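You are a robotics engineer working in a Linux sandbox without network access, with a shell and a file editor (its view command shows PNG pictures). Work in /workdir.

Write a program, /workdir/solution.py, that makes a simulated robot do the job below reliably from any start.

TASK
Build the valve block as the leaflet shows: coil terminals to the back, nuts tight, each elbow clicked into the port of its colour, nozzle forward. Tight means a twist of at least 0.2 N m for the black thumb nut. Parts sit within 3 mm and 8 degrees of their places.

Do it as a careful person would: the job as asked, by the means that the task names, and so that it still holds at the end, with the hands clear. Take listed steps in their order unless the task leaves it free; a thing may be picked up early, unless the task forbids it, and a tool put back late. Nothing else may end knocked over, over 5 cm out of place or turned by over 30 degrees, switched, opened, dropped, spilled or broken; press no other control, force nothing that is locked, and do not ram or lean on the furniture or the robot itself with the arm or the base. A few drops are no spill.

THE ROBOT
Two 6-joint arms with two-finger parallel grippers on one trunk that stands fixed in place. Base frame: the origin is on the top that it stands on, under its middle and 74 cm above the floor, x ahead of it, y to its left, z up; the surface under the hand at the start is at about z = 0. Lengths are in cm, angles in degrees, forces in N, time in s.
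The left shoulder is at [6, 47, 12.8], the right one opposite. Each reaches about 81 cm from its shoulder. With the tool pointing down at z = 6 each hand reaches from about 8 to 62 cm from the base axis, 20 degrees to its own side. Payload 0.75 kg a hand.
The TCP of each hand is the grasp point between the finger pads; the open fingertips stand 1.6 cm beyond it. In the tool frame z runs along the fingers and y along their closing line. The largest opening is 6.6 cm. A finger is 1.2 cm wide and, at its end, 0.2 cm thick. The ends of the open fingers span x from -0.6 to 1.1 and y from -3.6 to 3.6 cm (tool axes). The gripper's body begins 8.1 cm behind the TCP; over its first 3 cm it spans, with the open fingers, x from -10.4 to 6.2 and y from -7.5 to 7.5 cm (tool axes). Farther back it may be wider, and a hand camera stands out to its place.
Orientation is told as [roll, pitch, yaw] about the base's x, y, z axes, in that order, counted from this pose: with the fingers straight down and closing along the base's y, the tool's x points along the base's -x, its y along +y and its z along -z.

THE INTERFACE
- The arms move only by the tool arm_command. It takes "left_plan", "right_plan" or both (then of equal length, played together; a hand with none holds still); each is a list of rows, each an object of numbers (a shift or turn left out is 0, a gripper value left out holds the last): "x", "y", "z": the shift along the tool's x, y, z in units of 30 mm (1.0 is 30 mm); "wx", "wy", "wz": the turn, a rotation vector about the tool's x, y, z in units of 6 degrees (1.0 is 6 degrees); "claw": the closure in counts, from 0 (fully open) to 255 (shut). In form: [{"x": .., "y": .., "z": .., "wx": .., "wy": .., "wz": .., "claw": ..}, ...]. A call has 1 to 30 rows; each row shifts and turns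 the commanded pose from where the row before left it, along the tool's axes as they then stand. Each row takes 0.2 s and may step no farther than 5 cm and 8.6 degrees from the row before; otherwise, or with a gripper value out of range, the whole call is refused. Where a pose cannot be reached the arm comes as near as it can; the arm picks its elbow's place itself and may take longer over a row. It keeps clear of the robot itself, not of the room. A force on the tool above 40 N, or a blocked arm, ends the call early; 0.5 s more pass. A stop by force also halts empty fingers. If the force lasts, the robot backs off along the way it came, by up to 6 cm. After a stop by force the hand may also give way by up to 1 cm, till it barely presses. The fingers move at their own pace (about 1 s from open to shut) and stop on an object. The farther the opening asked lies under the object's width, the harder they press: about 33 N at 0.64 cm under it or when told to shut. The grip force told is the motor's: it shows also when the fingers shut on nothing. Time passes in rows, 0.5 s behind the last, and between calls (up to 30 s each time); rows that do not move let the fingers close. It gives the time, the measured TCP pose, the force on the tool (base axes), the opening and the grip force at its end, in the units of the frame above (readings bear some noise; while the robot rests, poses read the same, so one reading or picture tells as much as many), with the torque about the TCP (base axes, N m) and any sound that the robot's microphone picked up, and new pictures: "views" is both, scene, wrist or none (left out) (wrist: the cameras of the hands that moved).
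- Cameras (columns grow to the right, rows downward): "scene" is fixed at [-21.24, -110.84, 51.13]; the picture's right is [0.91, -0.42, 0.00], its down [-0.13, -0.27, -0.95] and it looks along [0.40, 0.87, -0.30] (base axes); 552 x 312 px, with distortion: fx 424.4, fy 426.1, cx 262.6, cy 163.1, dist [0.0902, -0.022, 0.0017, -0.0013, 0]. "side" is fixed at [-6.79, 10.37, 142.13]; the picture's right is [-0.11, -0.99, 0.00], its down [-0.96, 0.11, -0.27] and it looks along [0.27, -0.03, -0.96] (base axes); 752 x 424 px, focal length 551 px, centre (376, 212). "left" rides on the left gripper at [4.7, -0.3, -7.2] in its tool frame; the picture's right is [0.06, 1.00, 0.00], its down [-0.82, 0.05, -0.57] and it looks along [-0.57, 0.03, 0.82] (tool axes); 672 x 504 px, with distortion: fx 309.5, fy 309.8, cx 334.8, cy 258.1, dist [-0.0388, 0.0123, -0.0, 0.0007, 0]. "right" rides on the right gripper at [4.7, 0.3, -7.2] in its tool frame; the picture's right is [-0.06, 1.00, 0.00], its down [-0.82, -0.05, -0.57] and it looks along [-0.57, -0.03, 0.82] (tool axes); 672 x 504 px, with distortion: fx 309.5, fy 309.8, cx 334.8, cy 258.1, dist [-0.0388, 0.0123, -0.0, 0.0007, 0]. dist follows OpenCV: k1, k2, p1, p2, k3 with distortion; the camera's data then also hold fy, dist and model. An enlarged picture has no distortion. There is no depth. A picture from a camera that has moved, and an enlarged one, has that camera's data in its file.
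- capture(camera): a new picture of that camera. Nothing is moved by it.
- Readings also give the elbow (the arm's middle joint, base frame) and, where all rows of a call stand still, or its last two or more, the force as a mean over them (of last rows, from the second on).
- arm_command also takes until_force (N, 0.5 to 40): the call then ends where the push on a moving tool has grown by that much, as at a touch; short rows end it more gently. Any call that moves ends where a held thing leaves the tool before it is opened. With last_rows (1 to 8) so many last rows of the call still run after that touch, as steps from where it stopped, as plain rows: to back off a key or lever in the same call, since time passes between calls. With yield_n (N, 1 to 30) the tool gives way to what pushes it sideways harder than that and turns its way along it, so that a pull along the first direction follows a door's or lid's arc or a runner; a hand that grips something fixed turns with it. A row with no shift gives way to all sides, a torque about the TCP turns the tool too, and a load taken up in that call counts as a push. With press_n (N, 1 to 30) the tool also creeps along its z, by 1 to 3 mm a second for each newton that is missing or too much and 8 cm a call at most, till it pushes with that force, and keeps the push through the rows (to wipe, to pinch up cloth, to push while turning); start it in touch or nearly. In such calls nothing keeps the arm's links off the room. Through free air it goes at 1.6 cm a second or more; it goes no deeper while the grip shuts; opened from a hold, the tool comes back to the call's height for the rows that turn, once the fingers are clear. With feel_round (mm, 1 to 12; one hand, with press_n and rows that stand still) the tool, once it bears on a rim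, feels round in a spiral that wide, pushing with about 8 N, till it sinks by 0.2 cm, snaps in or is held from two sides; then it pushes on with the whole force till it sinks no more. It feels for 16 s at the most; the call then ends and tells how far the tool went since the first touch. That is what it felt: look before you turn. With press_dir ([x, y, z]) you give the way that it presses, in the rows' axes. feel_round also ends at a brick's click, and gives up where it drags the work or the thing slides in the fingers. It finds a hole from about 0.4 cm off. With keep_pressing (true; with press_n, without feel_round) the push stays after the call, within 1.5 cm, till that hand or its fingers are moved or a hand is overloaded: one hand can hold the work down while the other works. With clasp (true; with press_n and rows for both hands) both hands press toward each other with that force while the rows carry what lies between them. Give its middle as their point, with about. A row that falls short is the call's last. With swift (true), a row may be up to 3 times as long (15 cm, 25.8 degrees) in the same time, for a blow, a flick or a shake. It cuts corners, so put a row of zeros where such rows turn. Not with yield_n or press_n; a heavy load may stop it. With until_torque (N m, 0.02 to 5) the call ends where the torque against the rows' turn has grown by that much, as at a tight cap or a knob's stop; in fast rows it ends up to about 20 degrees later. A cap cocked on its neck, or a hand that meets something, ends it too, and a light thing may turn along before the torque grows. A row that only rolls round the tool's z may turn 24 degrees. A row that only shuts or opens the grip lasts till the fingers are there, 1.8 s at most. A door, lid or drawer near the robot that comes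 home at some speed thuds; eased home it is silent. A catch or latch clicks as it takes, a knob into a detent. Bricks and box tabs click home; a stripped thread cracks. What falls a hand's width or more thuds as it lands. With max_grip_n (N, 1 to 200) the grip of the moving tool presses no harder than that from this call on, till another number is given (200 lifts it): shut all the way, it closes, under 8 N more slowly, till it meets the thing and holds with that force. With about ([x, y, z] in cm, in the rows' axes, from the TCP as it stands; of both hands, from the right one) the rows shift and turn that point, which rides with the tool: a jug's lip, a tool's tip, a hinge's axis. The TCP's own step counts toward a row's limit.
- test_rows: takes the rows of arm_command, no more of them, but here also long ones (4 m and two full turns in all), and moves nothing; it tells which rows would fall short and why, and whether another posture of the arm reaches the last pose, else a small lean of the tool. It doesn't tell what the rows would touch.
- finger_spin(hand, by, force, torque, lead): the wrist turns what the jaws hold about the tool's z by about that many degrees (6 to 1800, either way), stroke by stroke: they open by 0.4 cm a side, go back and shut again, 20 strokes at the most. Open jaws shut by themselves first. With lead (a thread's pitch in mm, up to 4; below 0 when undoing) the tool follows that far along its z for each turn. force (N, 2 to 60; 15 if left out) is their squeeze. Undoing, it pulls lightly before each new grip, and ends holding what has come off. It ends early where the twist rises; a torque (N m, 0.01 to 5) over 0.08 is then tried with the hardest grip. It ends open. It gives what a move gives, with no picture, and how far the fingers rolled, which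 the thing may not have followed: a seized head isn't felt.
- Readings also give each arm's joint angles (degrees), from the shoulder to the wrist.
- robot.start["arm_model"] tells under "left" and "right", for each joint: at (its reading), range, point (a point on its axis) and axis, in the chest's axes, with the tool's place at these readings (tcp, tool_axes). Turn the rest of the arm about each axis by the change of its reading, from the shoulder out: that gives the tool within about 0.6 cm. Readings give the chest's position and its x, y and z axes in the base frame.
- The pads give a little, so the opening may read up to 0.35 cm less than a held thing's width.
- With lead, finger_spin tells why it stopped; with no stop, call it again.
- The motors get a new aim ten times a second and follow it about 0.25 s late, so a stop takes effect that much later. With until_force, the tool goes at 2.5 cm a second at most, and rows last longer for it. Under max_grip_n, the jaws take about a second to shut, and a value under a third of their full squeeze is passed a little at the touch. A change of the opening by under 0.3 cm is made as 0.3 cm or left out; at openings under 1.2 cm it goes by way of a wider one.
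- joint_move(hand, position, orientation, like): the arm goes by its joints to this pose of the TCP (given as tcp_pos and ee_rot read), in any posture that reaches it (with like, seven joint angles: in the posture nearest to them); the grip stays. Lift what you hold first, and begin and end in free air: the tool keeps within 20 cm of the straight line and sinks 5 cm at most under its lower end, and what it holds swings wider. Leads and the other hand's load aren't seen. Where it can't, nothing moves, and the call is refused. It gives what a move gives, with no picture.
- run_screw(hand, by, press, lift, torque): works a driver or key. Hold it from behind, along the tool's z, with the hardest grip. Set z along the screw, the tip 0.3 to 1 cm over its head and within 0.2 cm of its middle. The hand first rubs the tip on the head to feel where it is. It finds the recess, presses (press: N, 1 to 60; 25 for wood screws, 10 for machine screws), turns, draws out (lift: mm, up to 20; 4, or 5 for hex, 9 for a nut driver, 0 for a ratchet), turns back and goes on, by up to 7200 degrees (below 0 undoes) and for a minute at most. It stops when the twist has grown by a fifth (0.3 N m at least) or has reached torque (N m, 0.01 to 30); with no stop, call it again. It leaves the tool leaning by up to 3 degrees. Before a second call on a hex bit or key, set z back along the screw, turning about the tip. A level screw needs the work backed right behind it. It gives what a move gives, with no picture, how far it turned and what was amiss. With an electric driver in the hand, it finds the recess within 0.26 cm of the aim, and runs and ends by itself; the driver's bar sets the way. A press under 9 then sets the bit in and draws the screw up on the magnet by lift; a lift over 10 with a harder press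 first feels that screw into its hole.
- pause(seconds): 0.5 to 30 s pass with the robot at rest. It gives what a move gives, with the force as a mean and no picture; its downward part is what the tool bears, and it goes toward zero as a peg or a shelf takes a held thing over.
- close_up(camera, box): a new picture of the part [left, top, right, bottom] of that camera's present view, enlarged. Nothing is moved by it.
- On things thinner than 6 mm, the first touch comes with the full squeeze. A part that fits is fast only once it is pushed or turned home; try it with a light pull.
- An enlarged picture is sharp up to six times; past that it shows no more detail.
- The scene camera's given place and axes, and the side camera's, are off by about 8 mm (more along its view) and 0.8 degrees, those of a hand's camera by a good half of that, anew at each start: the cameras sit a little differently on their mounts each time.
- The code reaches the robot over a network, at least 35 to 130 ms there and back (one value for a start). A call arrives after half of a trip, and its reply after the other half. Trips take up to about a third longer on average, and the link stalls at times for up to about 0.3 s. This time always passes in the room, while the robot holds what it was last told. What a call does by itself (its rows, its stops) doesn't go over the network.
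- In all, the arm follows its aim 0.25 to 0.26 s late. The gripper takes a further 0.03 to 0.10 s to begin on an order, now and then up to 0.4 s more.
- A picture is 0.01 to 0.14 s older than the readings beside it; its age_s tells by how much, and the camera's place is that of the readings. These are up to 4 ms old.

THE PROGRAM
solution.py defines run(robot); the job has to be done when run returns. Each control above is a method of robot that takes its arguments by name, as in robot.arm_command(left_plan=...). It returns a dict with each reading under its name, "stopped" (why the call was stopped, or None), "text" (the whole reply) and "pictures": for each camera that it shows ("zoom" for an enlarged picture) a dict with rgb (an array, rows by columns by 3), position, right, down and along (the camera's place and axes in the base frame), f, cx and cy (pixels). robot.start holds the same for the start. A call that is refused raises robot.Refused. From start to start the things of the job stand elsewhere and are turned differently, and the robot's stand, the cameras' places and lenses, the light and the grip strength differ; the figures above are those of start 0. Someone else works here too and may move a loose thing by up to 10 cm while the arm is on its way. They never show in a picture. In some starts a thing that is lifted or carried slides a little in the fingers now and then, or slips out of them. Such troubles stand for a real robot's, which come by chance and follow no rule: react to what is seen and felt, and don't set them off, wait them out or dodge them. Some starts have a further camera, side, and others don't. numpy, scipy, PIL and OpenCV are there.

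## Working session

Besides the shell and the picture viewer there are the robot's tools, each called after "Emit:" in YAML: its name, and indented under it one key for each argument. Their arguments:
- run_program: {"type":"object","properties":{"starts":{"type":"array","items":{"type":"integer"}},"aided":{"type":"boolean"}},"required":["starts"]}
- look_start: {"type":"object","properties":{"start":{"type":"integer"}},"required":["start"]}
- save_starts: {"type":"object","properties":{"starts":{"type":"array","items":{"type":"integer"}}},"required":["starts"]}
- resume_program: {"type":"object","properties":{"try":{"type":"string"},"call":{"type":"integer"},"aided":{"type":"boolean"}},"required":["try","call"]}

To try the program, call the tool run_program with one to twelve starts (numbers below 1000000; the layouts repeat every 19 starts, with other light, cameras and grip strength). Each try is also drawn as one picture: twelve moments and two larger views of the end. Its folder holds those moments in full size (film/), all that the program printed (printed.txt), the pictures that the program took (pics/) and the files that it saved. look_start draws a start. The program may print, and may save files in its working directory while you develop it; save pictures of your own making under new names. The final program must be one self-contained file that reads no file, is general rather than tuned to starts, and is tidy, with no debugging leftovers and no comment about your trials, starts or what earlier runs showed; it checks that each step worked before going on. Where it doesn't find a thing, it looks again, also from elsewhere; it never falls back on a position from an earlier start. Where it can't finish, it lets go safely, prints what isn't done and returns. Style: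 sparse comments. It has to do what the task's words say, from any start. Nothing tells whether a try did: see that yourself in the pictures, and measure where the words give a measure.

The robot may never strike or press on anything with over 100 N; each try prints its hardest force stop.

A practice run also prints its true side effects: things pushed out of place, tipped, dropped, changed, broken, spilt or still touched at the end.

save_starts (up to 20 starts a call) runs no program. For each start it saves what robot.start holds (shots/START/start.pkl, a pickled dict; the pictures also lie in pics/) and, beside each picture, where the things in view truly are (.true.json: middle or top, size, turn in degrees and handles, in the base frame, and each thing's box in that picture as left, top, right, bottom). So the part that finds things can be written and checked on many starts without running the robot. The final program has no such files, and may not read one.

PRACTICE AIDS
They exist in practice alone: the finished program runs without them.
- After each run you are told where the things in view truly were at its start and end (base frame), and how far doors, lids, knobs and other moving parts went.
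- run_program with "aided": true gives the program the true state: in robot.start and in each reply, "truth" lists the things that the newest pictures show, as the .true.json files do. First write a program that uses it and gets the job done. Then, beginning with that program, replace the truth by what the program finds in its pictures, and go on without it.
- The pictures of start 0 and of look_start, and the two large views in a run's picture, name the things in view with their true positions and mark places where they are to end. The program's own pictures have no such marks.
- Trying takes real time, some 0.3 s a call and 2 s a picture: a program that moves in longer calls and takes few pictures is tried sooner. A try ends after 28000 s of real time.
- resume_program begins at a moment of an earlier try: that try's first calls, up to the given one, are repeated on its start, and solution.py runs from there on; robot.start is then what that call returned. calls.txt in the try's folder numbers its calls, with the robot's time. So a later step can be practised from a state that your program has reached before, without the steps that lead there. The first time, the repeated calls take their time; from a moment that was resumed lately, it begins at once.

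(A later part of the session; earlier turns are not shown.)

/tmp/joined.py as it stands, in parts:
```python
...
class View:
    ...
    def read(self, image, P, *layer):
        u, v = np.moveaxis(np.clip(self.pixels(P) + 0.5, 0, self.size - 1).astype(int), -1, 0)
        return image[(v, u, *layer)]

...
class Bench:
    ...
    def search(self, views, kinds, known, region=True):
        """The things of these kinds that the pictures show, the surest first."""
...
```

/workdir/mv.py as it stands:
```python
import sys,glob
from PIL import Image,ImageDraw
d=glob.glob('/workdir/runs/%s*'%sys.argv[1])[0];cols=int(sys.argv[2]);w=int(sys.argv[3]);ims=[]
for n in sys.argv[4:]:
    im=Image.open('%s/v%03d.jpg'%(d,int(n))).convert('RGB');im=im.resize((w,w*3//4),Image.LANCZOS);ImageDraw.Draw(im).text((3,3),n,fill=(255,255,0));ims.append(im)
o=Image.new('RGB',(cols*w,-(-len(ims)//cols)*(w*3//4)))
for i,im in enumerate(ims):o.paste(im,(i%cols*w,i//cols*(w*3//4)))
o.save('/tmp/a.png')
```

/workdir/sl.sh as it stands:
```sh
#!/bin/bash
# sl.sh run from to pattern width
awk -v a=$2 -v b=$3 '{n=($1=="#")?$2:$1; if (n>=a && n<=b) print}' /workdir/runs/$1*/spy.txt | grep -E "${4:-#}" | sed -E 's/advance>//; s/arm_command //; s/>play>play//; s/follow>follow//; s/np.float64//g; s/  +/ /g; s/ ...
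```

```bash
cd /workdir; ./sl.sh 068_start84 350 460 '#' 200; echo; ./sl.sh 067_start91 690 1110 '#' 330
```

```text
 # 354 === checkpoint coil
 # 358 inspect coil [28.01 15.45 1.4 ] 0.69/0.72/0.8 0.63/0.71/0.3 0.63/0.70/0.3 0.61/0.71/0.3 0.49/0.11/0.5 0.48/0.10/0.3 0.47/0.10/0.5 0.47/0.10/0.4 [-0. 0. 0.01 0. 0.03 0.02 -0. ]
 # 360 pick left cost 34.25 tilt 49.96 width 2.8 3.8 True True
 # 361 hover 0.49 [ 0.07 -0.05 0.02 0.05 0.14 -0.43 -0. ]
 # 368 gripped [-0.13 0.12 0.07 0.3 0. -0.16] 2.75 2.8 [ 3.2 -2.3 1. ]
 # 370 slid? 0.47 0.47 [ 0.02 -0.01 -0.01 0.12 -1.73 0.38]
 # 370 in hand 0.47 [ 0.02 -0.01 -0.01 0.12 -1.73 0.38 -0. ]
 # 373 put stop [26.7 35.21 1.4 ] 0.0 5.2
 # 374 in hand 0.55 [-0.03 0. 0.02 0.14 1.43 -0.09 0. ]
 # 377 released 4.14 [-1.1 -0.1 -3.6]
 # 378 left coil 0.45 [0.1 0.26] [-0. -0.12 0.14 -0.69 0.1 0.05 0.01] [0.45]
 # 378 === checkpoint coil
 # 381 pick left cost 15.05 tilt 40.0 width 2.8 4.6 True True
 # 382 hover 0.59 [-0.17 -0.21 0.01 0.21 -0.02 -0.07 -0.01]
 # 386 gripped [-0.07 0.11 0.03 -0.05 0.18 0.39] 2.74 2.8 [-0.9 -0.4 3.6]
 # 388 in hand 0.63 [-0.07 0. -0.16 -0.1 0.05 -0.22 -0.01]
 # 391 put stop [25.88 13.78 0. ] 0.0 4
 # 392 in hand 0.54 [ 0.01 0. -0.04 0.07 0.33 -0.11 -0. ]
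 # 395 released 4.22 [-1.6 0.4 -3.9]
 # 396 left coil 0.56 [0.07 0.12] [-0.03 0.02 0.07 0.3 0.12 0.12 -0. ] [0.56]
 # 396 === checkpoint coil
 # 401 pick right cost 3.57 tilt 20.0 width 2.8 4.6 True True
 # 402 hover 0.71 [-0.23 -0.04 -0.03 -0.24 -0.05 0.15 0. ]
 # 409 gripped [-0.05 -0.05 0.1 0.16 0.15 0.11] 2.75 2.8 [0.5 1.8 2. ]
 # 411 in hand 0.69 [-0.04 0.01 0.05 -0.11 -0.02 0.23 0. ]
 # 413 put final [ 26.89 -11.01 3.4 ] 2.3 0.0
 # 414 in hand 0.66 [ 0.01 -0. 0.01 0.02 0.04 0.03 0. ]
 # 415 target 0.88 145 [ 0.07 -0.02 0.01 0.08 -0.1 -0.13 -0. ]
 # 424 INSERTED 0: 0.2 0.0 -0.18 -0.4 F-1; 0: -0.2 0.2 0.01 -0.9 F7; 1: -0.5 0.2 0.33 -9.1 F1; 1: 0.2 -0.1 0.29 -16.1 F0; 1: 0.4 -0.3 -0.55 -22.7 F0; 0.03
 # 427 released 3.15 [ 0.4 -0.3 -2.7]
 # 428 target 0.71 219 [ 0.04 0. 0.02 0.05 -0.12 -0.04 -0. ]
 # 428 left coil 0.55 [-0.01 -0.21] [-0. -0.02 -0.01 -0.32 0.06 -0.21 0. ] [0.55 0.47]
 # 428 === checkpoint bar
 # 432 inspect bar [11.84 -0.58 0.45] 0.80/0.78/0.0 0.39/0.16/0.0 0.16/0.05/0.0 0.14/0.04/0.0 0.12/0.02/0.0 [ 0.03 -0.16 -0.07 0.13 0.43 0.57 0. ]
 # 436 pick left cost 21.48 tilt 20.94 width 2.2 3.2 False False
 # 437 hover 0.9 [ 0.07 0.02 0.03 0.12 -0.04 0.09 -0. ]
 # 443 gripped [ 0.05 0.01 -0.1 0.18 0.06 -0.09] 2.19 2.2 [0.4 0.7 3.3]
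 # 443 drag [ -2.34 -8.64 0.01 -0.16 0.01 -20. ]
 # 446 === checkpoint bar
 # 450 inspect bar [14.72 7.28 0.45] 0.84/0.73/0.0 0.19/0.06/0.0 0.17/0.09/0.0 0.14/0.04/0.0 [ 0.27 0.33 0.03 0.32 0.46 0.36 -0. ]
 # 452 pick left cost 3.83 tilt 19.99 width 2.2 3.2 True True
 # 453 hover 0.85 [ 0.06 0.05 0.01 0.17 -0.14 -0.01 -0. ]
 # 458 gripped [-0.14 0.13 0.05 0.2 0.18 0.29] 2.16 2.2 [ 0.8 -0.8 3.1]
 # 460 in hand 0.81 [-0.11 -0. 0.06 -0.1 -0.71 -0.16 0. ]

 # 690 target 0.85 218 [-0.04 -0.02 0. -0.05 -0.07 -0.01 -0. ]
 # 690 left red elbow 0.85 [ 0.22 -0.09] [-0.01 0.02 -0.18 0.99 0.21 -0.09 0.01] [0.84 0.85 0.4 0.33 0.34 0.46 0.47 0.32 0.27 0.54 0.57 0.32 0.27 0.43 0.48 0.5 0.29 0.33 0.82]
 # 690 === checkpoint yellow elbow
 # 696 inspect yellow elbow [34.41 -3.53 0.8 ] 0.94/0.96/0.0 0.86/0.26/0.0 0.70/0.95/0.0 0.67/0.42/0.0 0.65/0.71/0.0 [-0.08 -0.02 0.01 -0.18 -0.02 -0.65 -0.01]
 # 698 pick right cost 18.25 tilt 0.18 width 3.2 5.0 True True
 # 699 hover 0.98 [-0.01 -0.08 0.02 0.02 -0.12 -0.07 -0.01]
 # 704 gripped [-0.04 0. -0.1 -0.08 -0.41 0.04] 3.08 3.2 [-1.8 -2.6 0.4]
 # 706 in hand 0.96 [ 0.05 0.01 0.01 0.4 0.27 0.09 -0. ]
 # 709 put stop [ 26.18 -32.82 0.8 ] 0.0 4
 # 710 slid? 0.43 0.5 [ 0.12 0.03 0.09 1.46 17.94 -0.96]
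 # 710 in hand 0.93 [-0. 0. 0.01 -1.17 -4.24 -1.24 0. ]
 # 712 put stop [ 26.18 -32.82 0.8 ] 0.0 4
 # 713 in hand 0.97 [-0. -0. -0. -0.92 -1.53 -0.36 0. ]
 # 716 released 4.6 [-0.4 0.8 -3.3]
 # 717 left yellow elbow 0.93 [0.08 0.1 ] [ 0.13 -0.08 0.2 -0.09 0.35 -1.04 0. ] [0.93]
 # 717 === checkpoint yellow elbow
 # 719 pick right cost 12.61 tilt 40.0 width 3.2 5.0 True True
 # 720 hover 0.95 [ 0.18 -0.01 0.01 0.1 -0.13 -1.02 -0.01]
 # 724 gripped [-0.05 0.01 -0.06 -0.24 0.15 -0.34] 3.08 3.2 [2.6 0. 2.2]
 # 726 in hand 0.98 [ 0.02 0.01 -0.02 0.41 -0.01 -0.24 -0. ]
 # 729 put stop [ 32.73 -28.96 1.92] 1.3 2
 # 730 in hand 0.97 [ 0.01 -0. -0.01 0.19 0.09 0.18 -0. ]
 # 731 target 0.91 392 [-0.05 -0.01 0.02 0.04 -0.08 -0.26 -0. ]
 # 747 STUCK 0: 0.1 -0.1 -0.14 1.5 F2; 0: -0.2 0.2 -0.17 1.0 F4; 1: -0.8 1.5 -0.11 1.1 F8; 2: -0.6 2.1 0.04 1.0 F8; 3: -0.4 2.3 0.04 1.0 F11; 4: -0.4 2.5 -0.04 1.0 F10; 5: -0.4 2.2 0.06 1.1 F11; 6: -0.9 1.1 0.07 1.1 F10;
 # 750 in hand 0.96 [-0. -0. -0.01 0. -0.33 -0.08 -0. ]
 # 752 in hand 0.95 [-0. 0. 0. 0.07 0.18 0.02 -0. ]
 # 753 target 0.91 390 [-0.06 -0.02 0.02 0.05 -0.11 -0.26 -0. ]
 # 771 STUCK 0: 0.4 0.1 0.04 1.4 F0; 0: 1.4 0.7 -0.02 1.1 F3; 0: 1.4 1.0 -0.07 1.0 F5; 1: 0.2 1.2 -0.07 1.2 F7; 2: 0.1 1.4 -0.12 1.1 F8; 3: -0.8 1.3 0.09 1.1 F9; 4: -0.8 1.3 0.34 1.1 F9; 5: -0.5 1.2 0.12 1.2 F9; 6: -0.2 1.3 0.00 1.0 F10;
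 # 774 in hand 0.95 [-0. 0. -0.01 -0.02 -0.35 -0.12 -0. ]
 # 776 in hand 0.96 [-0. 0. 0. 0. 0.21 -0.01 0. ]
 # 777 target 0.91 390 [-0.04 -0.01 0.01 0.03 -0.09 -0.26 -0. ]
 # 787 INSERTED 0: 0.6 -0.2 -0.05 2.5 F-0; 0: 0.5 -0.3 -0.04 1.0 F2; 0: 0.5 -0.4 -0.02 0.8 F4; 1: 0.9 -1.9 -0.11 -3.1 F0; 1: 0.7 -1.8 -0.29 -4.2 F-0; 1: 0.2 -0.1 -0.05 -8.4 F2; 1: 0.0 -0.1 -0.08 -12.0 F1; 0.1
 # 790 released 4.6 [-0.3 -0.2 -3. ]
 # 791 target 0.75 316 [-0.03 0.01 0.08 -0.08 0.02 -0.17 -0. ]
 # 791 left yellow elbow 0.93 [-0.06 -0.84] [-0.04 -0.06 -0.05 0.29 -0.05 -0.84 -0.02] [0.93]
 # 791 === checkpoint yellow elbow
 # 794 pick right cost 1.99 tilt 0.0 width 1.6 3.4 True True
 # 795 hover 0.98 [-0.03 -0.09 0.01 -0.16 0.11 0.66 -0.01]
 # 799 gripped [-0.01 -0.09 -0.03 0.03 -0.28 0.1 ] 1.48 1.6 [-0.7 -1.4 3.2]
 # 801 in hand 0.95 [-0.12 -0. -0.14 -0.2 -0.35 -0.2 -0.01]
 # 803 put final [23.67 7.08 3. ] 1.4 0.0
 # 804 in hand 0.9 [ 0.05 0. -0.04 0.1 2.14 0.1 -0.01]
 # 805 target 0.96 167 [ 0.01 -0.03 -0.01 -0.03 -0.02 -0.17 0. ]
 # 815 INSERTED 0: 1.0 2.4 -0.06 -0.4 F2; 0: 0.4 2.0 -0.07 -0.8 F0; 0: -0.0 1.0 -0.18 -1.3 F1; 0: -0.2 1.4 -0.18 -1.7 F10; 1: -0.5 0.3 -0.12 -7.9 F2; 1: -0.0 -0.3 -0.15 -12.5 F8; 0.15
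 # 816 push 14 [-1.2 -2.4 12.2] [23.83 7.03 5.07]
 # 817 push 20 [ 2.7 5.8 19.9] [23.83 7.03 5.05]
 # 818 push 25 [ 0.1 -0.5 22.3] [23.84 7.03 5.04]
 # 819 push 29 [-0.7 -2.9 26.7] [23.86 7.03 4.91]
 # 822 released 3.0 [-0.3 0.1 -2.9]
 # 827 target 0.83 195 [-0.01 -0.02 0. -0.08 0. -0.05 0. ]
 # 827 left yellow elbow 0.8 [0.22 0. ] [-0.02 0.01 -0.18 -0.17 0.43 -0. 0.01] [0.79 0.8 0.38 0.38 0.37 0.44 0.42 0.35 0.37 0.41 0.46 0.32 0.34 0.41 0.45 0.44 0.32 0.3 0.81]
 # 827 === checkpoint green elbow
 # 833 inspect green elbow [ 35.28 -10.94 0.8 ] 0.86/0.85/0.0 0.78/0.20/0.0 0.66/0.88/0.0 0.64/0.36/0.0 0.61/0.55/0.0 [-0.02 0.18 0.01 0.35 0.03 -1.35 -0. ]
 # 835 pick right cost 18.31 tilt 5.29 width 3.3 4.3 True True
 # 836 hover 0.8 [ 0.02 -0.04 0.02 -0.03 -0.1 -0.1 -0.01]
 # 841 gripped [ 0.11 -0.05 0.07 0.1 0.18 0.21] 3.2 3.3 [-3.2 -2.9 -0.5]
 # 843 in hand 0.73 [ 0.11 0. 0.03 -0.29 0.16 -0.23 -0. ]
 # 845 put stop [ 25.18 -32.18 0.8 ] 0.0 4
 # 846 in hand 0.7 [ 0. -0. -0. 0.11 0.46 0.17 0. ]
 # 849 released 4.68 [ 0.1 0.1 -2.6]
 # 850 left green elbow 0.76 [-0.09 -0.19] [-0.06 0.07 0.03 -0.05 0.19 0.42 -0.01] [0.76]
 # 850 === checkpoint green elbow
 # 853 pick right cost 11.71 tilt 50.0 width 3.2 5.0 True True
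 # 854 hover 0.67 [-0.08 0.07 0.06 -0.1 0.11 0.36 -0.01]
 # 859 gripped [-0. 0.05 0.06 0.21 -0.28 0.12] 3.08 3.2 [ 3.1 -0.7 0.1]
 # 861 in hand 0.7 [ 0.08 0.01 -0.08 -0.33 0.02 0.17 -0.01]
 # 864 put stop [ 32.71 -20.16 1.91] 1.3 2
 # 865 in hand 0.86 [ 0.03 -0. -0.06 0.32 0.16 -0.1 -0.01]
 # 866 target 0.9 159 [ 0.04 -0.12 -0.04 -0.16 -0.03 -0.18 0. ]
 # 873 INSERTED 0: 0.9 0.8 -0.12 0.6 F0; 0: 0.4 -0.0 -0.20 -1.4 F-0; 0: 0.1 -0.5 -0.56 -5.1 F1; 0: 0.7 -0.2 -0.09 -8.3 F1; 0: 0.9 0.0 -0.11 -12.5 F1; 0.05
 # 876 released 4.6 [-0.9 -0.5 -3.2]
 # 877 target 0.78 266 [ 0.03 -0.11 -0.03 -0.29 0.12 -0.11 0. ]
 # 877 left green elbow 0.81 [ 0.01 -0.11] [-0. -0.07 0.01 -0.04 -0.09 -0.11 -0.01] [0.81]
 # 877 === checkpoint green elbow
 # 880 pick right cost 1.05 tilt 0.0 width 1.6 3.4 True True
 # 881 hover 0.92 [-0.04 -0.07 0.01 -0.22 -0.04 0. -0.01]
 # 886 gripped [ 0.23 0.02 0.11 0.17 0.43 -0.02] 1.48 1.6 [-1.5 -1. 0.5]
 # 888 in hand 0.85 [ 0.03 0. -0.01 -0.17 0.08 -0.3 -0. ]
 # 890 put final [23.69 3.08 3. ] 1.4 0.0
 # 891 in hand 0.82 [ 0.03 -0. 0. -0.01 1.52 0.06 -0. ]
 # 892 target 0.95 136 [ 0.03 -0.08 -0. -0.05 -0.01 -0.13 0. ]
 # 901 INSERTED 0: 0.4 0.0 -0.03 0.9 F1; 0: 0.3 0.8 -0.02 0.0 F1; 0: 0.4 0.6 -0.03 -1.7 F6; 1: -1.1 0.3 0.05 -5.4 F0; 1: 0.5 -0.1 0.04 -9.4 F3; 1: 0.8 0.6 0.02 -14.9 F4; -0.09
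 # 902 push 14 [ 1.3 4.1 14.8] [23.71 3. 4.76]
 # 903 push 20 [ 0.9 1.9 18.6] [23.72 3. 4.76]
 # 904 push 25 [-0.6 -3.1 22.3] [23.75 3. 4.64]
 # 907 released 3.0 [ 0.5 0.2 -3.1]
 # 912 target 0.78 149 [ 0. -0.02 0. 0.03 0.03 -0.06 -0. ]
 # 912 left green elbow 0.87 [ 0.2 -0.79] [-0.02 -0.05 -0.2 -1.85 0.52 -0.79 0.02] [0.86 0.87 0.45 0.32 0.33 0.55 0.55 0.37 0.34 0.39 0.56 0.42 0.31 0.36 0.53 0.53 0.37 0.22 0.87]
 # 912 === checkpoint blue elbow
 # 918 inspect blue elbow [ 38.43 -29.66 0.8 ] 0.85/0.31/0.0 0.84/0.95/0.0 0.64/0.93/0.0 0.62/0.64/0.0 0.62/0.28/0.0 [ 0.08 -0.15 0.01 -0.11 0.03 -6.79 -0.01]
 # 920 pick right cost 17.63 tilt 0.11 width 3.3 5.1 True True
 # 921 hover 0.97 [-0.04 -0.02 0.02 0. 0.23 0.03 -0.01]
 # 926 gripped [ 0.14 -0.06 0.14 0.04 0.31 0.02] 3.2 3.3 [-1.1 -0.4 1. ]
 # 928 in hand 0.93 [-0.02 0.01 -0.04 0.14 0.12 -0.17 -0. ]
 # 930 put stop [ 26.82 -31.82 0.8 ] 0.0 4
 # 931 in hand 0.94 [ 0.01 0. -0.02 -0.04 0. 0. -0. ]
 # 934 released 4.68 [-0.9 0. -2.7]
 # 935 left blue elbow 0.95 [-0.02 0.55] [ 0.18 0.08 0.31 -0.02 0.62 -0.23 0.01] [0.95]
 # 935 === checkpoint blue elbow
 # 937 pick right cost 12.06 tilt 40.0 width 3.2 5.0 True True
 # 938 hover 0.95 [ 0.13 0.14 0.01 0.05 0. -0.24 -0.01]
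 # 942 gripped [ 0.11 -0.08 0.12 -0.23 -0.1 0.44] 3.08 3.2 [0.3 2.6 6.3]
 # 944 in hand 0.97 [-0.2 0.01 0.16 0.86 -3.14 -0.21 0.01]
 # 947 put stop [ 32.73 -28.96 1.92] 1.3 2
 # 948 in hand 0.96 [-0.03 -0. 0.06 0.14 0.04 0.18 0.01]
 # 949 target 0.9 313 [-0.04 0. 0.03 0.04 -0.01 -0.2 -0. ]
 # 966 STUCK 0: 0.2 0.2 -0.11 3.0 F0; 0: 0.2 0.3 -0.09 1.1 F1; 0: 0.1 1.1 -0.11 1.0 F7; 1: -0.1 1.7 -0.10 1.1 F7; 2: -0.0 1.8 -0.15 1.0 F7; 3: 0.1 1.8 -0.04 0.9 F10; 4: -0.0 1.7 -0.06 0.9 F10; 5: -0.6 1.2 0.01 0.9 F11; 6: -0.7 1.1 0.14 0.9 F10;
 # 969 in hand 0.94 [-0.02 -0. 0.02 0.19 -0.52 -0.03 0. ]
 # 971 in hand 0.95 [-0.01 -0. 0.01 -0.01 0.15 0.01 0. ]
 # 972 target 0.89 300 [-0.05 -0.01 0.02 0.03 0.04 -0.19 -0. ]
 # 988 STUCK 0: -1.1 1.9 0.16 1.1 F7; 1: -0.9 2.3 0.11 1.1 F8; 2: -0.4 2.8 0.07 1.2 F9; 3: -0.3 2.5 -0.16 1.2 F9; 4: -0.1 2.1 0.05 1.1 F9; 5: -0.6 1.0 0.42 1.0 F9; 6: -0.2 0.1 0.14 0.8 F10;
 # 991 in hand 0.95 [-0.01 -0. 0. 0.23 -1.82 -0.26 0. ]
 # 993 in hand 0.95 [-0. -0. 0. 0.05 0.05 0.03 0. ]
 # 994 target 0.89 274 [-0.06 0.01 0.03 -0.03 0.05 -0.16 -0. ]
 # 1010 STUCK 0: -0.1 0.2 0.18 1.2 F-0; 0: -0.1 0.5 0.07 1.0 F4; 1: 0.1 2.1 -0.37 1.1 F7; 2: 0.0 2.2 -0.27 1.1 F9; 3: -0.2 2.0 0.13 1.2 F7; 4: -0.9 2.0 0.25 1.0 F9; 5: -0.8 1.9 0.19 1.0 F11; 6: -0.3 2.0 -0.09 1.0 F10;
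 # 1013 in hand 0.95 [-0.01 0. 0. 0.09 -0.43 0.01 0. ]
 # 1015 in hand 0.96 [-0. -0. -0. 0. 0.1 -0.03 0. ]
 # 1015 TROUBLE the blue elbow does not go in
 # 1017 put stop [ 32.73 -28.96 1.92] 1.3 2
 # 1018 in hand 0.95 [-0. 0. 0. 0.07 0. 0.07 -0. ]
 # 1019 target 0.89 259 [-0.06 0.01 0.04 -0.04 0.07 -0.17 -0. ]
 # 1035 STUCK 0: -1.4 0.4 -0.05 1.1 F1; 0: -1.1 0.6 0.29 1.1 F6; 1: -0.7 1.4 0.12 0.8 F8; 2: -0.2 1.7 -0.18 0.8 F8; 3: 0.1 1.6 0.15 0.9 F8; 4: 0.3 1.6 -0.07 0.9 F8; 5: -0.5 0.9 0.12 0.8 F8; 6: -0.3 1.2 0.08 0.8 F10;
 # 1038 in hand 0.94 [-0.01 0. -0. 0.06 -0.44 0.03 -0. ]
 # 1040 in hand 0.95 [ 0. -0. -0.01 -0.02 -0.02 0.04 0. ]
 # 1041 target 0.89 270 [-0.03 0.01 0.02 -0. 0.06 -0.15 -0. ]
 # 1057 STUCK 0: -0.4 0.2 0.05 1.2 F2; 0: -0.4 0.2 -0.08 1.1 F6; 1: -0.1 0.5 -0.16 1.1 F6; 2: 0.1 0.6 -0.39 1.1 F6; 3: 0.6 0.6 -0.06 1.0 F8; 4: 0.2 0.4 -0.09 1.1 F6; 5: -0.2 0.8 0.24 1.0 F7; 6: -0.4 1.3 -0.25 1.1 F8;
 # 1060 in hand 0.95 [-0. 0. -0. -0.07 -0.34 -0.08 -0. ]
 # 1062 in hand 0.95 [ 0. -0. -0. 0.03 0.03 0.02 0. ]
 # 1063 target 0.88 264 [-0.04 -0.01 0.01 -0.02 0.08 -0.16 -0. ]
 # 1079 STUCK 0: 0.6 0.1 0.07 1.8 F-1; 0: 0.8 0.6 -0.10 1.4 F6; 1: 0.4 1.3 -0.27 1.1 F6; 2: -0.6 1.5 0.03 1.4 F9; 3: -0.4 1.6 -0.16 1.4 F7; 4: -0.4 1.6 0.08 1.4 F9; 5: -0.6 1.5 0.08 1.4 F10; 6: -0.5 1.2 -0.01 1.4 F9;
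 # 1082 in hand 0.95 [-0. -0. -0. -0.02 -0.45 -0.02 -0. ]
 # 1084 in hand 0.97 [-0. 0. 0. 0.07 0.1 0.05 -0. ]
 # 1084 TROUBLE the blue elbow does not go in
 # 1088 target 0.89 314 [-0.07 0.01 0.04 -0.15 0.06 -0.11 -0. ]
 # 1088 left blue elbow 0.03 [ 0.09 16.56] [ 0.11 0.08 0.09 -0.11 0.18 16.56 0. ] [0.03]
 # 1091 target 0.93 415 [-0.09 0.02 -0.04 0.22 -0.04 -0.04 0. ]
 # 1091 left blue elbow 0.03 [-0.04 -1.21] [ 0.03 0.06 -0.04 -0.09 -0. -1.21 0.01] [0.03 0.05 0.08 0.08 0.08 0.04 0.03 0.04 0.02 0.02 0. 0. 0. 0. 0.05 0.04 0.04 0.04]
 # 1094 === checkpoint blue elbow
 # 1098 inspect blue elbow [ 27.74 -34.28 0.8 ] 0.90/0.97/0.0 0.86/0.27/0.0 0.66/0.95/0.0 0.64/0.45/0.0 0.61/0.31/0.0 0.60/0.40/0.0 0.59/0.63/0.0 0.58/0.64/0.0 0.58/0.32/0.0 [ 0.01 -0.01 0.01 -0.1 -0.04 0.99 -0.01]
 # 1100 pick right cost 14.91 tilt 40.04 width 3.2 4.2 True True
 # 1101 hover 0.94 [ 0.01 0.01 0.01 0.17 -0.06 -0.09 -0. ]
 # 1106 gripped [ 0.05 0.12 0.02 0.06 0.2 -0.33] 3.08 3.2 [ 0.9 0.6 -0.1]
 # 1108 in hand 0.97 [-0.03 0.01 -0.03 0.24 -0.31 -0.3 -0. ]
```

```bash
cd /workdir; python3 mv.py 067_start91 3 600 730 731 753 948 949 1041; cat dev/d_arm.py
```

```text
# ---------------------------------------------------------------- the arms

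class Arm:
    """One arm. Its pose is the true one: the readings corrected by what its camera has seen."""

    WAIST = -75.5, 63  # farther round, the arm would meet its own foot
    SLACK = np.array([0.3, 0.55, 0.4, 0.2, 0.25, 0.35])  # how far friction keeps each joint behind its aim
    STIFFNESS = np.array([5, 5, 3, 1, 1, 1])  # N m a degree
    DOUBT = np.r_[[1, 0.4, 0.4, 2.5, 2.5, 2.5], [0.2, 0.2],  # the joints' offsets and sag
                  [0.35, 0.35, 0.5, 0.5, 0.5, 0.5], [1.5, 0.4, 0.2, 0.1, 0.1, 0.2]]  # the camera's mount, the stand

    def __init__(self, robot, side, clicked):
        self.robot, self.side, self.sign = robot, side, 1 if side == 'left' else -1
        self.chain = Chain(robot.start['arm_model'][side], robot.start['chest position'])
        self.limits = self.chain.limits + (5.0, -5.0)
        self.limits[0] = sorted(np.multiply(self.WAIST, self.sign))
        self.errors, self.lag = np.zeros(20), np.zeros(6)
        self.sightings, self.tip, self.clicked = [], np.eye(4), clicked
        self.part = self.load = self.last_seen = None
        self.take(robot.start)
        picture = robot.start['pictures'][side]
        self.told_mount = inv(self.chain.fk(self.q)) @ camera_pose(picture)
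        self.focal, self.size = picture['f'], np.array(picture['rgb'].shape[1::-1])

    def take(self, reply):
        R = Rotation.from_euler('xyz', reply[self.side + '_ee_rot'], degrees=True).as_matrix() @ DOWN
        self.q = self.chain.ik(frame(reply[self.side + '_tcp_pos'], R))[0]
        self.opening, self.reply = reply[self.side + '_opening'], reply
        self.force, self.torque = np.array(reply[self.side + '_force']), reply[self.side + '_moment'][2]
        for sound in re.findall(r'\b(snap|click|pop)\b', reply['text']) if self.part in ELBOWS.values() else ():
            (self.clicked.discard if sound == 'pop' else self.clicked.add)(self.part)

    def bias(self, q):
        elbow, wrist, _ = self.chain.points(q)
        out = rz(q[..., 0])[..., 0]
        levers = [((wrist - p) * out).sum(-1)[..., None] / 30 for p in (self.chain.shoulder, elbow)]
        return self.errors[:6] + sum(k * lever * u for k, lever, u in zip(self.errors[6:8], levers, np.eye(6)[1:]))

    @property
    def stand(self):
        return frame(self.chain.shoulder) @ twist(self.errors[14:]) @ frame(-self.chain.shoulder)

    @property
    def mount(self):
        return inv(self.tip) @ self.told_mount @ twist(self.errors[8:14])

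    @property
    def pose(self):
        return self.locate(self.q)

    def locate(self, q):
        return self.stand @ self.chain.fk(q + self.bias(q)) @ self.tip

    def joints(self, T):
        q, margin = self.chain.ik(inv(self.stand) @ T @ inv(self.tip))
        return q - self.bias(q), margin

    def strain(self, T):
        """What it costs the arm to take these poses; infinite where it can't."""
        q, margin = self.joints(T)
        room = np.minimum(q - self.limits[:, 0], self.limits[:, 1] - q).min(-1)
        cost = np.maximum(2.5 - margin, 0) + np.interp(room, (0, 1.5, 5), (4, 0.45, 0))
        cost += np.maximum(35 - q[..., 4], 0) / 10
        cost += np.maximum(22 - norm((self.chain.points(q)[1] - self.chain.shoulder)[..., :2]), 0) / 2
        return np.where((margin > 0.5) & (room > 0) & (q[..., 4] > 15), cost + np.abs(q[..., 5]) / 200, np.inf)

    def calibrate(self, block, free):
        """Fits the joints' and the mount's errors, and the block's place if it is free, to the sightings."""
        home = self.chain.ik(tool(self.chain.shoulder + (35, 0, -5)))[0]  # here the tip is where it is read

        def misfit(x):
            self.errors = x[:20]
            place = block @ twist([x[20], x[21], 0, 0, 0, x[22]])
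            cameras = self.locate(np.array([s[0] for s in self.sightings])) @ self.mount
            rows = np.ravel([w @ offset(place, C @ seen) for C, (_, seen, w) in zip(cameras, self.sightings)])
            return np.r_[rows / (1 + (rows / 3) ** 2) ** 0.3, x[:20] / self.DOUBT, x[20:] * (0.2 if free else 1e3),
                         (self.locate(home) - self.chain.fk(home))[:3, 3] / 0.3]

        x = least_squares(misfit, np.r_[self.errors, 0, 0, 0], x_scale='jac', max_nfev=30).x
        misfit(x)
        return block @ twist([x[20], x[21], 0, 0, 0, x[22]])

    def sight_fingers(self, views):
        for view in views:
            view.pose, view.screens = self.mount, []
        fit = Fit(views, Shape(fingers(views[0].opening)), np.eye(4), [0.4] * 6, 0.6)
        if fit.score > 0.5:
            self.tip = self.tip @ frame(fit.pose[:3, 3])
        for view in views:
            self.register(view)

    def look(self, point=None, zoom=1.0):
        """A picture from the hand's camera, enlarged round a point if one is given."""
        if zoom <= 1:
            picture = self.robot.capture(camera=self.side)['pictures'][self.side]
        else:
            p, half = at(inv(self.pose @ self.mount), point), self.size / 2 / zoom
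            middle = np.clip(p[:2] / p[2] * self.focal + self.size / 2, half, self.size - half)
            window = np.r_[middle - half, middle + half].round(1).tolist()
            picture = self.robot.close_up(camera=self.side, box=window)['pictures']['zoom']
        view = View(picture)
        self.q = view.q = self.chain.ik(view.pose @ inv(self.told_mount))[0]
        view.arm, view.opening = self, self.opening
        return self.register(view)

    def register(self, view):
        view.hand = self.locate(view.q)
        view.pose = view.hand @ self.mount
        view.screens = [(view.hand, solid) for solid in fingers(view.opening) + finger_roots(view.opening)]
        return view

    def rows(self, path):
        poses = self.chain.fk(np.vstack([self.q + self.lag, path]))
        return [dict(zip(('x', 'y', 'z', 'wx', 'wy', 'wz'), (offset(A, B) / [3, 3, 3, 6, 6, 6]).tolist()))
                for A, B in zip(poses, poses[1:])]

    def play(self, path, opening=None, pressing=False, **options):
        """Runs through joint angles, a row each. The motors' aim stays beyond a touch only while pressing."""
        for i in range(0, len(path), 30):
            part = path[i:i + 30]
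            rows = self.rows(part)
            if opening is not None:
                rows[0]['claw'] = float(np.clip(255 * (1 - opening / WIDE), 0, 255))
            self.take(self.robot.arm_command(**{self.side + '_plan': rows}, **options))
            self.behind = part[-1] - self.q  #D
            if self.reply['stopped']:
                self.lag = np.zeros(6)
                return False
            self.lag = part[-1] - self.q if pressing else np.clip(part[-1] - self.q, -self.SLACK, self.SLACK)
        return True

    def grip(self, opening):
        self.take(self.robot.arm_command(**{self.side + '_plan': [{'claw': 255 * max(1 - opening / WIDE, 0.0)}]}))

    @property
    def holding(self):
        squeezing = self.reply[self.side + '_grip_force'] > 5
        return self.load is not None and self.opening > 0.6 * self.load.width and squeezing

    def check_grip(self):
        if not self.holding:
            raise Trouble('the %s slipped out of the fingers' % self.load.kind.name)

    def release(self, ground):
        """Opens as wide as the neighbours allow, and backs off."""
        poses = np.array([self.pose, self.pose @ BACK])
        self.grip(min(self.load.width + np.array([0.4, 0.7, 1, 1.4]), key=lambda w: ground.cramp(poses, w).max() - w))
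        self.load = None
        self.move(self.pose @ BACK)

    def roll(self, angle, step, **options):
        """Turns the hand about its own axis; false if that was stopped."""
        n = int(abs(angle) / step) + 1
        self.take(self.robot.arm_command(**{self.side + '_plan': [{'wz': float(angle / n / 6)}] * n}, **options))
        self.lag[5] = np.sign(angle) * self.SLACK[5]
        if self.reply['stopped']:
            self.lag = np.zeros(6)
        return not self.reply['stopped']

    def wrist_step(self, point, shift):
        """The turns of the wrist joints, which have the least friction, that shift a point in x, y and yaw."""
        J = np.array([drift(self.pose, T, point) for T in self.locate(self.q + 0.01 * np.eye(6)[3:])]) / 0.01
        return np.r_[0, 0, 0, np.linalg.solve(J @ J.T + 0.003 * np.eye(3), J @ shift)]

    @property
    def levers(self):
        """How far the tool shifts for a degree of each joint."""
        return (self.chain.fk(self.q + 0.01 * np.eye(6)) - self.chain.fk(self.q))[:, :3, 3] / 0.01

    @property
    def give(self):
        """How far the aim has to go down for a newton more."""
        return 0.3 * np.sum(self.levers[:, 2] ** 2 / self.STIFFNESS)

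    def push(self, force):
        """Sets the motors' aim so that the tool presses down with this force, and hardly sideways."""
        d = np.degrees(self.levers / 100) @ ((self.force - (0, 0, force)) * (0.5, 0.5, 0.9)) / self.STIFFNESS
        return self.play(self.q + self.lag + np.linspace(0, 1, 4)[1:, None] * d, pressing=True)

    def nudge(self, goal, point, down):
        """Lowers the aim and steers a point of the tool over its place."""
        d = self.joints(raised(self.pose, -down))[0] - self.q
        d += self.wrist_step(point, 0.7 * drift(self.pose, goal, point))
        if abs(d[5]) > 0.05 and np.sign(d[5]) * self.lag[5] < 0.2:
            self.lag[5] += 0.3 * np.sign(d[5])
        return self.play(self.q + self.lag + np.linspace(0, 1, 4)[1:, None] * d, pressing=True)

    def stir(self, point, radius, yaw):
        """Rubs a point of the tool round in a spiral, out and back, and rocks the tool about the upright."""
        t = np.linspace(0, 1, 25)[1:]
        shifts = np.sin(np.pi * t)[:, None] * np.c_[radius * rz(1080 * t)[:, :2, 0], yaw * np.sin(8 * np.pi * t)]
        return self.play(self.q + self.lag + [self.wrist_step(point, shift) for shift in shifts], pressing=True)

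    def timed(self, path, speed=1.0):
        """The joint angles of a path at even times, starting and ending gently."""
        poses = self.chain.fk(path)
        steps = [offset(A, B) for A, B in zip(poses, poses[1:])]
        rows = np.r_[0, np.cumsum([max(norm(d[:3]) / 4, norm(d[3:]) / 7.5, 1e-6) for d in steps])]
        t = np.linspace(0, 1, int(1.6 * rows[-1] / speed) + 3)[1:]
        return np.stack([np.interp((3 - 2 * t) * t * t * rows[-1], rows, q) for q in path.T], 1)

    def straight(self, A, B):
        return self.joints(np.array([between(A, B, t) for t in np.linspace(0, 1, 7)]))[0]

    def follow(self, legs, speed=1.0, **options):
        path = np.vstack([self.timed(leg, speed) for leg in legs] + [legs[-1][-1]])
        drive = np.clip(np.diff(np.vstack([self.q, path]), axis=0) * 1e3, -1, 1)
        for i in range(1, len(drive)):
            drive[i] += drive[i - 1] * (1 - np.abs(drive[i]))
        return self.play(path + drive * self.SLACK, **options)

    def move(self, goal, speed=0.6, **options):
        return self.follow([self.straight(self.pose, goal)], speed, **options)

    def within_reach(self, T):
        """The pose, drawn in and leant outward as far as the arm's length and its wrist demand."""
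        bearing = rz(heading(T[:3, 3] - self.chain.shoulder))
        if self.joints(T)[1] < 0.4:
            options = frame(-np.arange(30)[:, None] * bearing[:, 0]) @ T
            T = options[np.argmax(self.joints(options)[1] > 0.7)]
        options = frame(T[:3, 3], bearing @ ry(-np.arange(45)) @ bearing.T @ T[:3, :3])
        return options[np.argmax(self.joints(options)[0][:, 4] < self.chain.limits[4, 1] - 2)]

    def route(self, goal, ground, opening, then=()):
        """A way up, across and down, as low as the ground allows; None if the robot itself is in the way."""
        wide = max(self.opening, opening or 0)
        for height in np.arange(min(self.pose[2, 3], goal[2, 3]), 36, 1.5):
            up, over = (self.within_reach(raised(T, max(height - T[2, 3], 0))) for T in (self.pose, goal))
            across = np.linspace(self.joints(up)[0], self.joints(over)[0], 50)
            if ground.free(self.locate(across), wide, self.load, 2).all():  # a stretched arm hangs low
                legs = [self.straight(self.pose, up), across, self.straight(over, goal)]
                path = np.vstack([across[::7], legs[2][-1]] + [self.joints(T)[0] for T in then])
                if 'would fall short:' not in self.robot.test_rows(**{self.side + '_plan': self.rows(path)})['text']:
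                    return [leg for leg in legs if np.ptp(leg, axis=0).max() > 0.3] or [across]
                return None

    def travel(self, goal, ground, opening=None, then=()):
        """Goes to a pose, if it can, and if it can go on from there to the poses in `then`."""
        for _ in range(2):
            legs = self.route(goal, ground, opening, then)
            if legs is None:
                return False
            if not self.follow(legs, opening=opening):
                break
            miss = offset(self.pose, goal)
            if norm(miss[:3]) < 1.5 and norm(miss[3:]) < 5:
                return True
        raise Trouble('the %s arm did not get to its pose' % self.side)

    def settle(self, goal, across=0.06, up=0.15, turned=0.7, tries=6, point=(0, 0, 0)):
        """Brings a point of the tool to its place with the fewest joints, each driven past its friction."""
        scale = np.array([across, across, up, turned, turned, turned])
        tip = frame(point)

        def error(T):
            return np.r_[(goal @ tip - T @ tip)[:3, 3], rotvec(goal[:3, :3] @ T[:3, :3].T)] / scale

        for _ in range(tries):
            now = error(self.pose)
            if norm(now[:2]) < 1 and np.abs(now[2:]).max() < 1 or norm(self.force) > 12:
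                return
            J = np.array([now - error(T) for T in self.locate(self.q + 0.01 * np.eye(6))]).T / 0.01
            choices = []
            for used in np.array(list(itertools.product((1, 0), repeat=6))[:-1]):
                d = np.linalg.lstsq(J * used, now, rcond=None)[0] * used
                choices.append((np.sum((J @ d - now) ** 2) + 0.01 * np.sum((J * used) ** 2), d))
            d = min(choices, key=lambda choice: choice[0])[1]
            d /= max(np.abs(d).sum() / 4, 1)
            self.play(np.tile(self.q + np.where(d != 0, d + np.sign(d) * self.SLACK, 0.6 * self.lag), (2, 1)))
```

View /tmp/a.png

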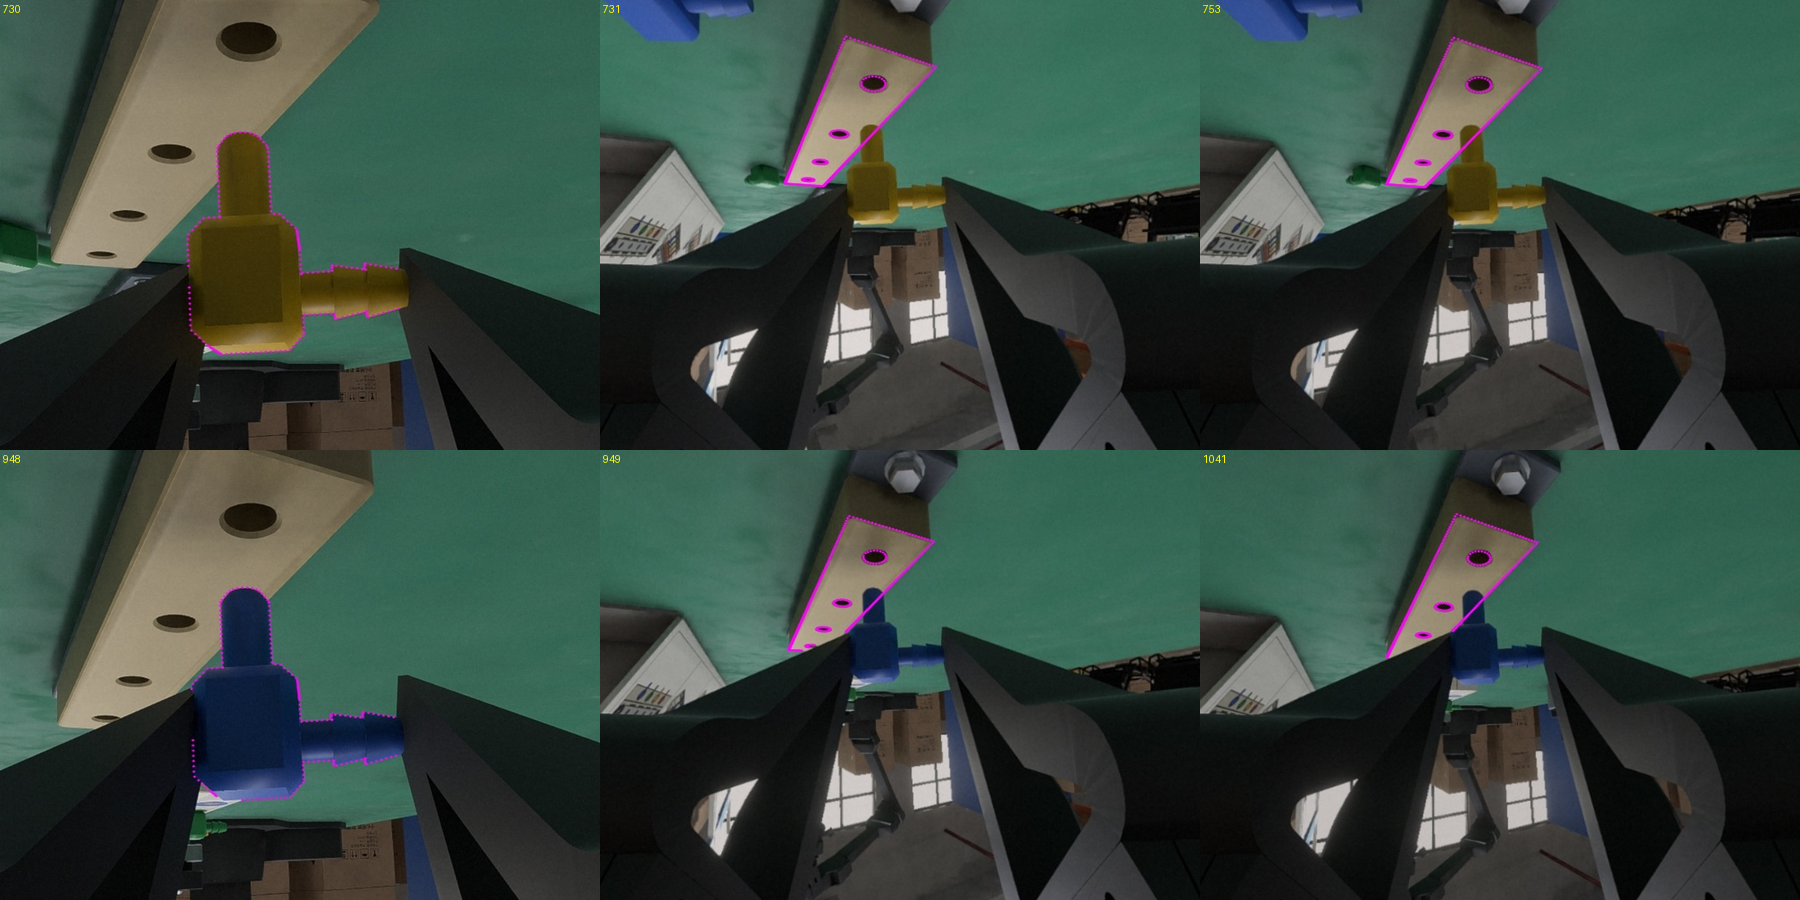

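```bash
cd /workdir; python3 - <<'EOF'
import glob, os, re
tot = 0
for d in sorted(glob.glob('runs/05[2-5]*') + glob.glob('runs/06[267]*')):
    if not os.path.exists(d + '/spy.txt'): continue
    k = ''; lines = open(d + '/spy.txt').read().splitlines(); put = ''; was = False; rot = ''
    for i, l in enumerate(lines):
        if 'checkpoint' in l: k = ' '.join(l.split()[4:]); was = False
        if ' put ' in l and '#' in l: put = l.split()[3]
        m = re.search(r'\] \[(-?[\d.]+), (-?[\d.]+), (-?[\d.]+)\]', l)
        if m and '#' not in l: rot = m.group(0)[2:]
        if 'INSERTED' in l: tot += 1
        if 'STUCK' in l or (was and 'INSERTED' in l):
            was = 'STUCK' in l
            it = [x.split() for x in re.sub(r'.*(STUCK|INSERTED)', '', l).split(';') if ':' in x]
            print(os.path.basename(d), l.split()[1], k, put, rot, l.split()[2], ' '.join('(%s %s|%s)' % (x[1], x[2], x[4]) for x in it)[:170])
print(tot)
EOF
```

```text
054_start46 469 bar final [-0.4, 2.7, 88.2] STUCK (0.6 0.7|1.2) (0.4 0.9|0.6) (0.5 0.9|0.7) (0.4 0.0|0.7) (1.2 -0.2|0.6) (1.4 -0.8|0.5) (0.7 0.1|0.5) (0.2 0.1|0.3)
054_start46 493 bar final [-0.9, 0.9, 88.5] INSERTED (-0.0 0.1|1.7) (0.2 -0.3|1.3) (0.3 -0.1|0.5) (1.3 -0.3|0.6) (1.3 -0.3|0.7) (1.3 -0.2|0.7) (0.3 0.4|0.7) (0.1 0.3|0.7) (-0.5 1.6|-3.4) (-0.2 1.7|-5.9) (-0.2 -0.3|-9.9) (-0
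055_start50 408 bar final [-4.2, -8.3, -92.0] STUCK (1.7 -1.1|-3.9) (-0.0 -0.1|-11.7) (6.6 0.2|-14.2) (4.5 -0.1|-13.6) (4.2 0.1|-13.5) (4.1 0.5|-13.5) (2.8 0.7|-12.9) (8.2 3.8|-17.6) (10.0 5.2|-19.4) (9.6 5.6|-18.6)
055_start50 434 bar final [-1.9, -7.3, -94.3] STUCK (5.1 5.9|-1.3) (5.3 0.1|-2.4) (4.1 -0.3|-2.7) (1.9 -0.0|-3.3) (0.8 -1.6|-5.5) (0.4 -0.4|-13.6) (0.9 -0.4|-18.3) (0.8 -0.4|-18.3) (0.7 -0.3|-18.6) (0.2 -0.4|-19.0) (0.5 -1
055_start50 464 bar final [-2.1, -13.1, -97.4] STUCK (3.9 3.5|5.0) (3.6 2.1|5.6) (3.3 1.5|5.9) (-1.1 -2.0|0.8) (-1.0 -2.0|0.2) (0.2 -1.9|-2.6) (0.9 -1.6|-6.3) (0.6 -0.1|-10.2) (0.7 0.1|-13.6) (1.1 0.1|-16.5) (1.1 0.1|-16.6)
055_start50 732 red elbow stop [3.7, -50.4, 84.7] STUCK (1.5 1.1|0.9) (1.9 1.5|0.8) (2.3 1.8|0.8) (2.0 2.0|0.8) (1.8 2.2|0.7) (1.0 1.9|0.7) (0.7 1.8|0.6) (-0.8 0.8|0.8)
055_start50 753 red elbow stop [3.2, -50.8, 84.9] STUCK (1.3 1.1|0.6) (1.7 1.6|0.7) (1.7 2.0|0.7) (1.1 1.5|0.8) (0.7 1.2|0.7) (0.2 0.8|0.6) (-0.7 0.6|0.6) (-0.1 1.1|0.7)
055_start50 764 red elbow stop [3.3, -52.3, 85.3] INSERTED (1.3 1.0|0.3) (0.2 -0.2|-1.6) (-0.5 -0.5|-9.7) (0.4 0.3|-13.5)
062_start64 566 red elbow stop [2.8, -49.4, 118.8] STUCK (0.2 1.2|1.2) (0.8 1.9|1.1) (0.7 2.1|1.0) (0.7 2.1|1.1) (-0.1 1.0|0.9) (-0.4 0.9|0.9) (-0.2 0.7|0.8)
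062_start64 579 red elbow stop [2.0, -50.4, 119.3] INSERTED (0.3 -0.5|1.0) (0.1 -1.5|-1.1) (-0.0 -1.5|-3.7) (0.3 0.0|-8.8) (0.1 -0.2|-13.2)
062_start66 120 plunger final [1.2, 34.0, 50.6] STUCK (0.4 1.7|-2.6) (1.5 -4.1|-3.5) (0.4 -4.1|-5.3) (-0.3 -1.8|-5.7) (-0.4 -2.6|-5.7) (-0.4 -2.8|-6.0) (-1.0 -1.3|-5.9) (-1.1 -1.2|-6.1) (-0.9 -0.6|-6.2)
062_start66 133 plunger final [1.2, 33.3, 50.9] INSERTED (-0.7 0.4|-0.8) (-0.1 0.1|-8.2) (1.0 -0.7|-10.4) (1.0 0.4|-17.2)
067_start91 156 plunger final [2.8, 38.7, 48.1] STUCK (1.7 -0.7|0.8) (2.6 -2.6|-0.2) (1.7 -0.6|-4.4) (-1.1 -0.2|-5.3) (-1.0 -1.0|-5.4) (-1.1 -1.2|-5.5) (-0.9 -1.5|-5.3) (-0.9 -1.4|-5.4) (-0.9 -1.3|-5.5) (-0.7 -1.1|-5.6)
067_start91 172 plunger final [-2.0, 35.8, 45.5] INSERTED (-0.1 -0.5|-1.1) (0.3 0.4|-4.5) (0.2 -0.2|-8.1) (-0.3 -0.4|-8.5) (-1.6 1.0|-10.5) (-1.7 1.3|-19.4)
067_start91 747 yellow elbow stop [0.0, -47.1, 121.1] STUCK (0.1 -0.1|1.5) (-0.2 0.2|1.0) (-0.8 1.5|1.1) (-0.6 2.1|1.0) (-0.4 2.3|1.0) (-0.4 2.5|1.0) (-0.4 2.2|1.1) (-0.9 1.1|1.1)
067_start91 771 yellow elbow stop [-0.2, -47.0, 121.2] STUCK (0.4 0.1|1.4) (1.4 0.7|1.1) (1.4 1.0|1.0) (0.2 1.2|1.2) (0.1 1.4|1.1) (-0.8 1.3|1.1) (-0.8 1.3|1.1) (-0.5 1.2|1.2) (-0.2 1.3|1.0)
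067_start91 787 yellow elbow stop [-0.8, -49.2, 121.6] INSERTED (0.6 -0.2|2.5) (0.5 -0.3|1.0) (0.5 -0.4|0.8) (0.9 -1.9|-3.1) (0.7 -1.8|-4.2) (0.2 -0.1|-8.4) (0.0 -0.1|-12.0)
067_start91 966 blue elbow stop [0.2, -45.1, 121.4] STUCK (0.2 0.2|3.0) (0.2 0.3|1.1) (0.1 1.1|1.0) (-0.1 1.7|1.1) (-0.0 1.8|1.0) (0.1 1.8|0.9) (-0.0 1.7|0.9) (-0.6 1.2|0.9) (-0.7 1.1|0.9)
067_start91 988 blue elbow stop [0.5, -42.8, 121.3] STUCK (-1.1 1.9|1.1) (-0.9 2.3|1.1) (-0.4 2.8|1.2) (-0.3 2.5|1.2) (-0.1 2.1|1.1) (-0.6 1.0|1.0) (-0.2 0.1|0.8)
067_start91 1010 blue elbow stop [1.7, -42.1, 120.3] STUCK (-0.1 0.2|1.2) (-0.1 0.5|1.0) (0.1 2.1|1.1) (0.0 2.2|1.1) (-0.2 2.0|1.2) (-0.9 2.0|1.0) (-0.8 1.9|1.0) (-0.3 2.0|1.0)
067_start91 1035 blue elbow stop [1.3, -42.1, 120.9] STUCK (-1.4 0.4|1.1) (-1.1 0.6|1.1) (-0.7 1.4|0.8) (-0.2 1.7|0.8) (0.1 1.6|0.9) (0.3 1.6|0.9) (-0.5 0.9|0.8) (-0.3 1.2|0.8)
067_start91 1057 blue elbow stop [0.7, -42.4, 121.1] STUCK (-0.4 0.2|1.2) (-0.4 0.2|1.1) (-0.1 0.5|1.1) (0.1 0.6|1.1) (0.6 0.6|1.0) (0.2 0.4|1.1) (-0.2 0.8|1.0) (-0.4 1.3|1.1)
067_start91 1079 blue elbow stop [1.2, -41.1, 120.9] STUCK (0.6 0.1|1.8) (0.8 0.6|1.4) (0.4 1.3|1.1) (-0.6 1.5|1.4) (-0.4 1.6|1.4) (-0.4 1.6|1.4) (-0.6 1.5|1.4) (-0.5 1.2|1.4)
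1007
```

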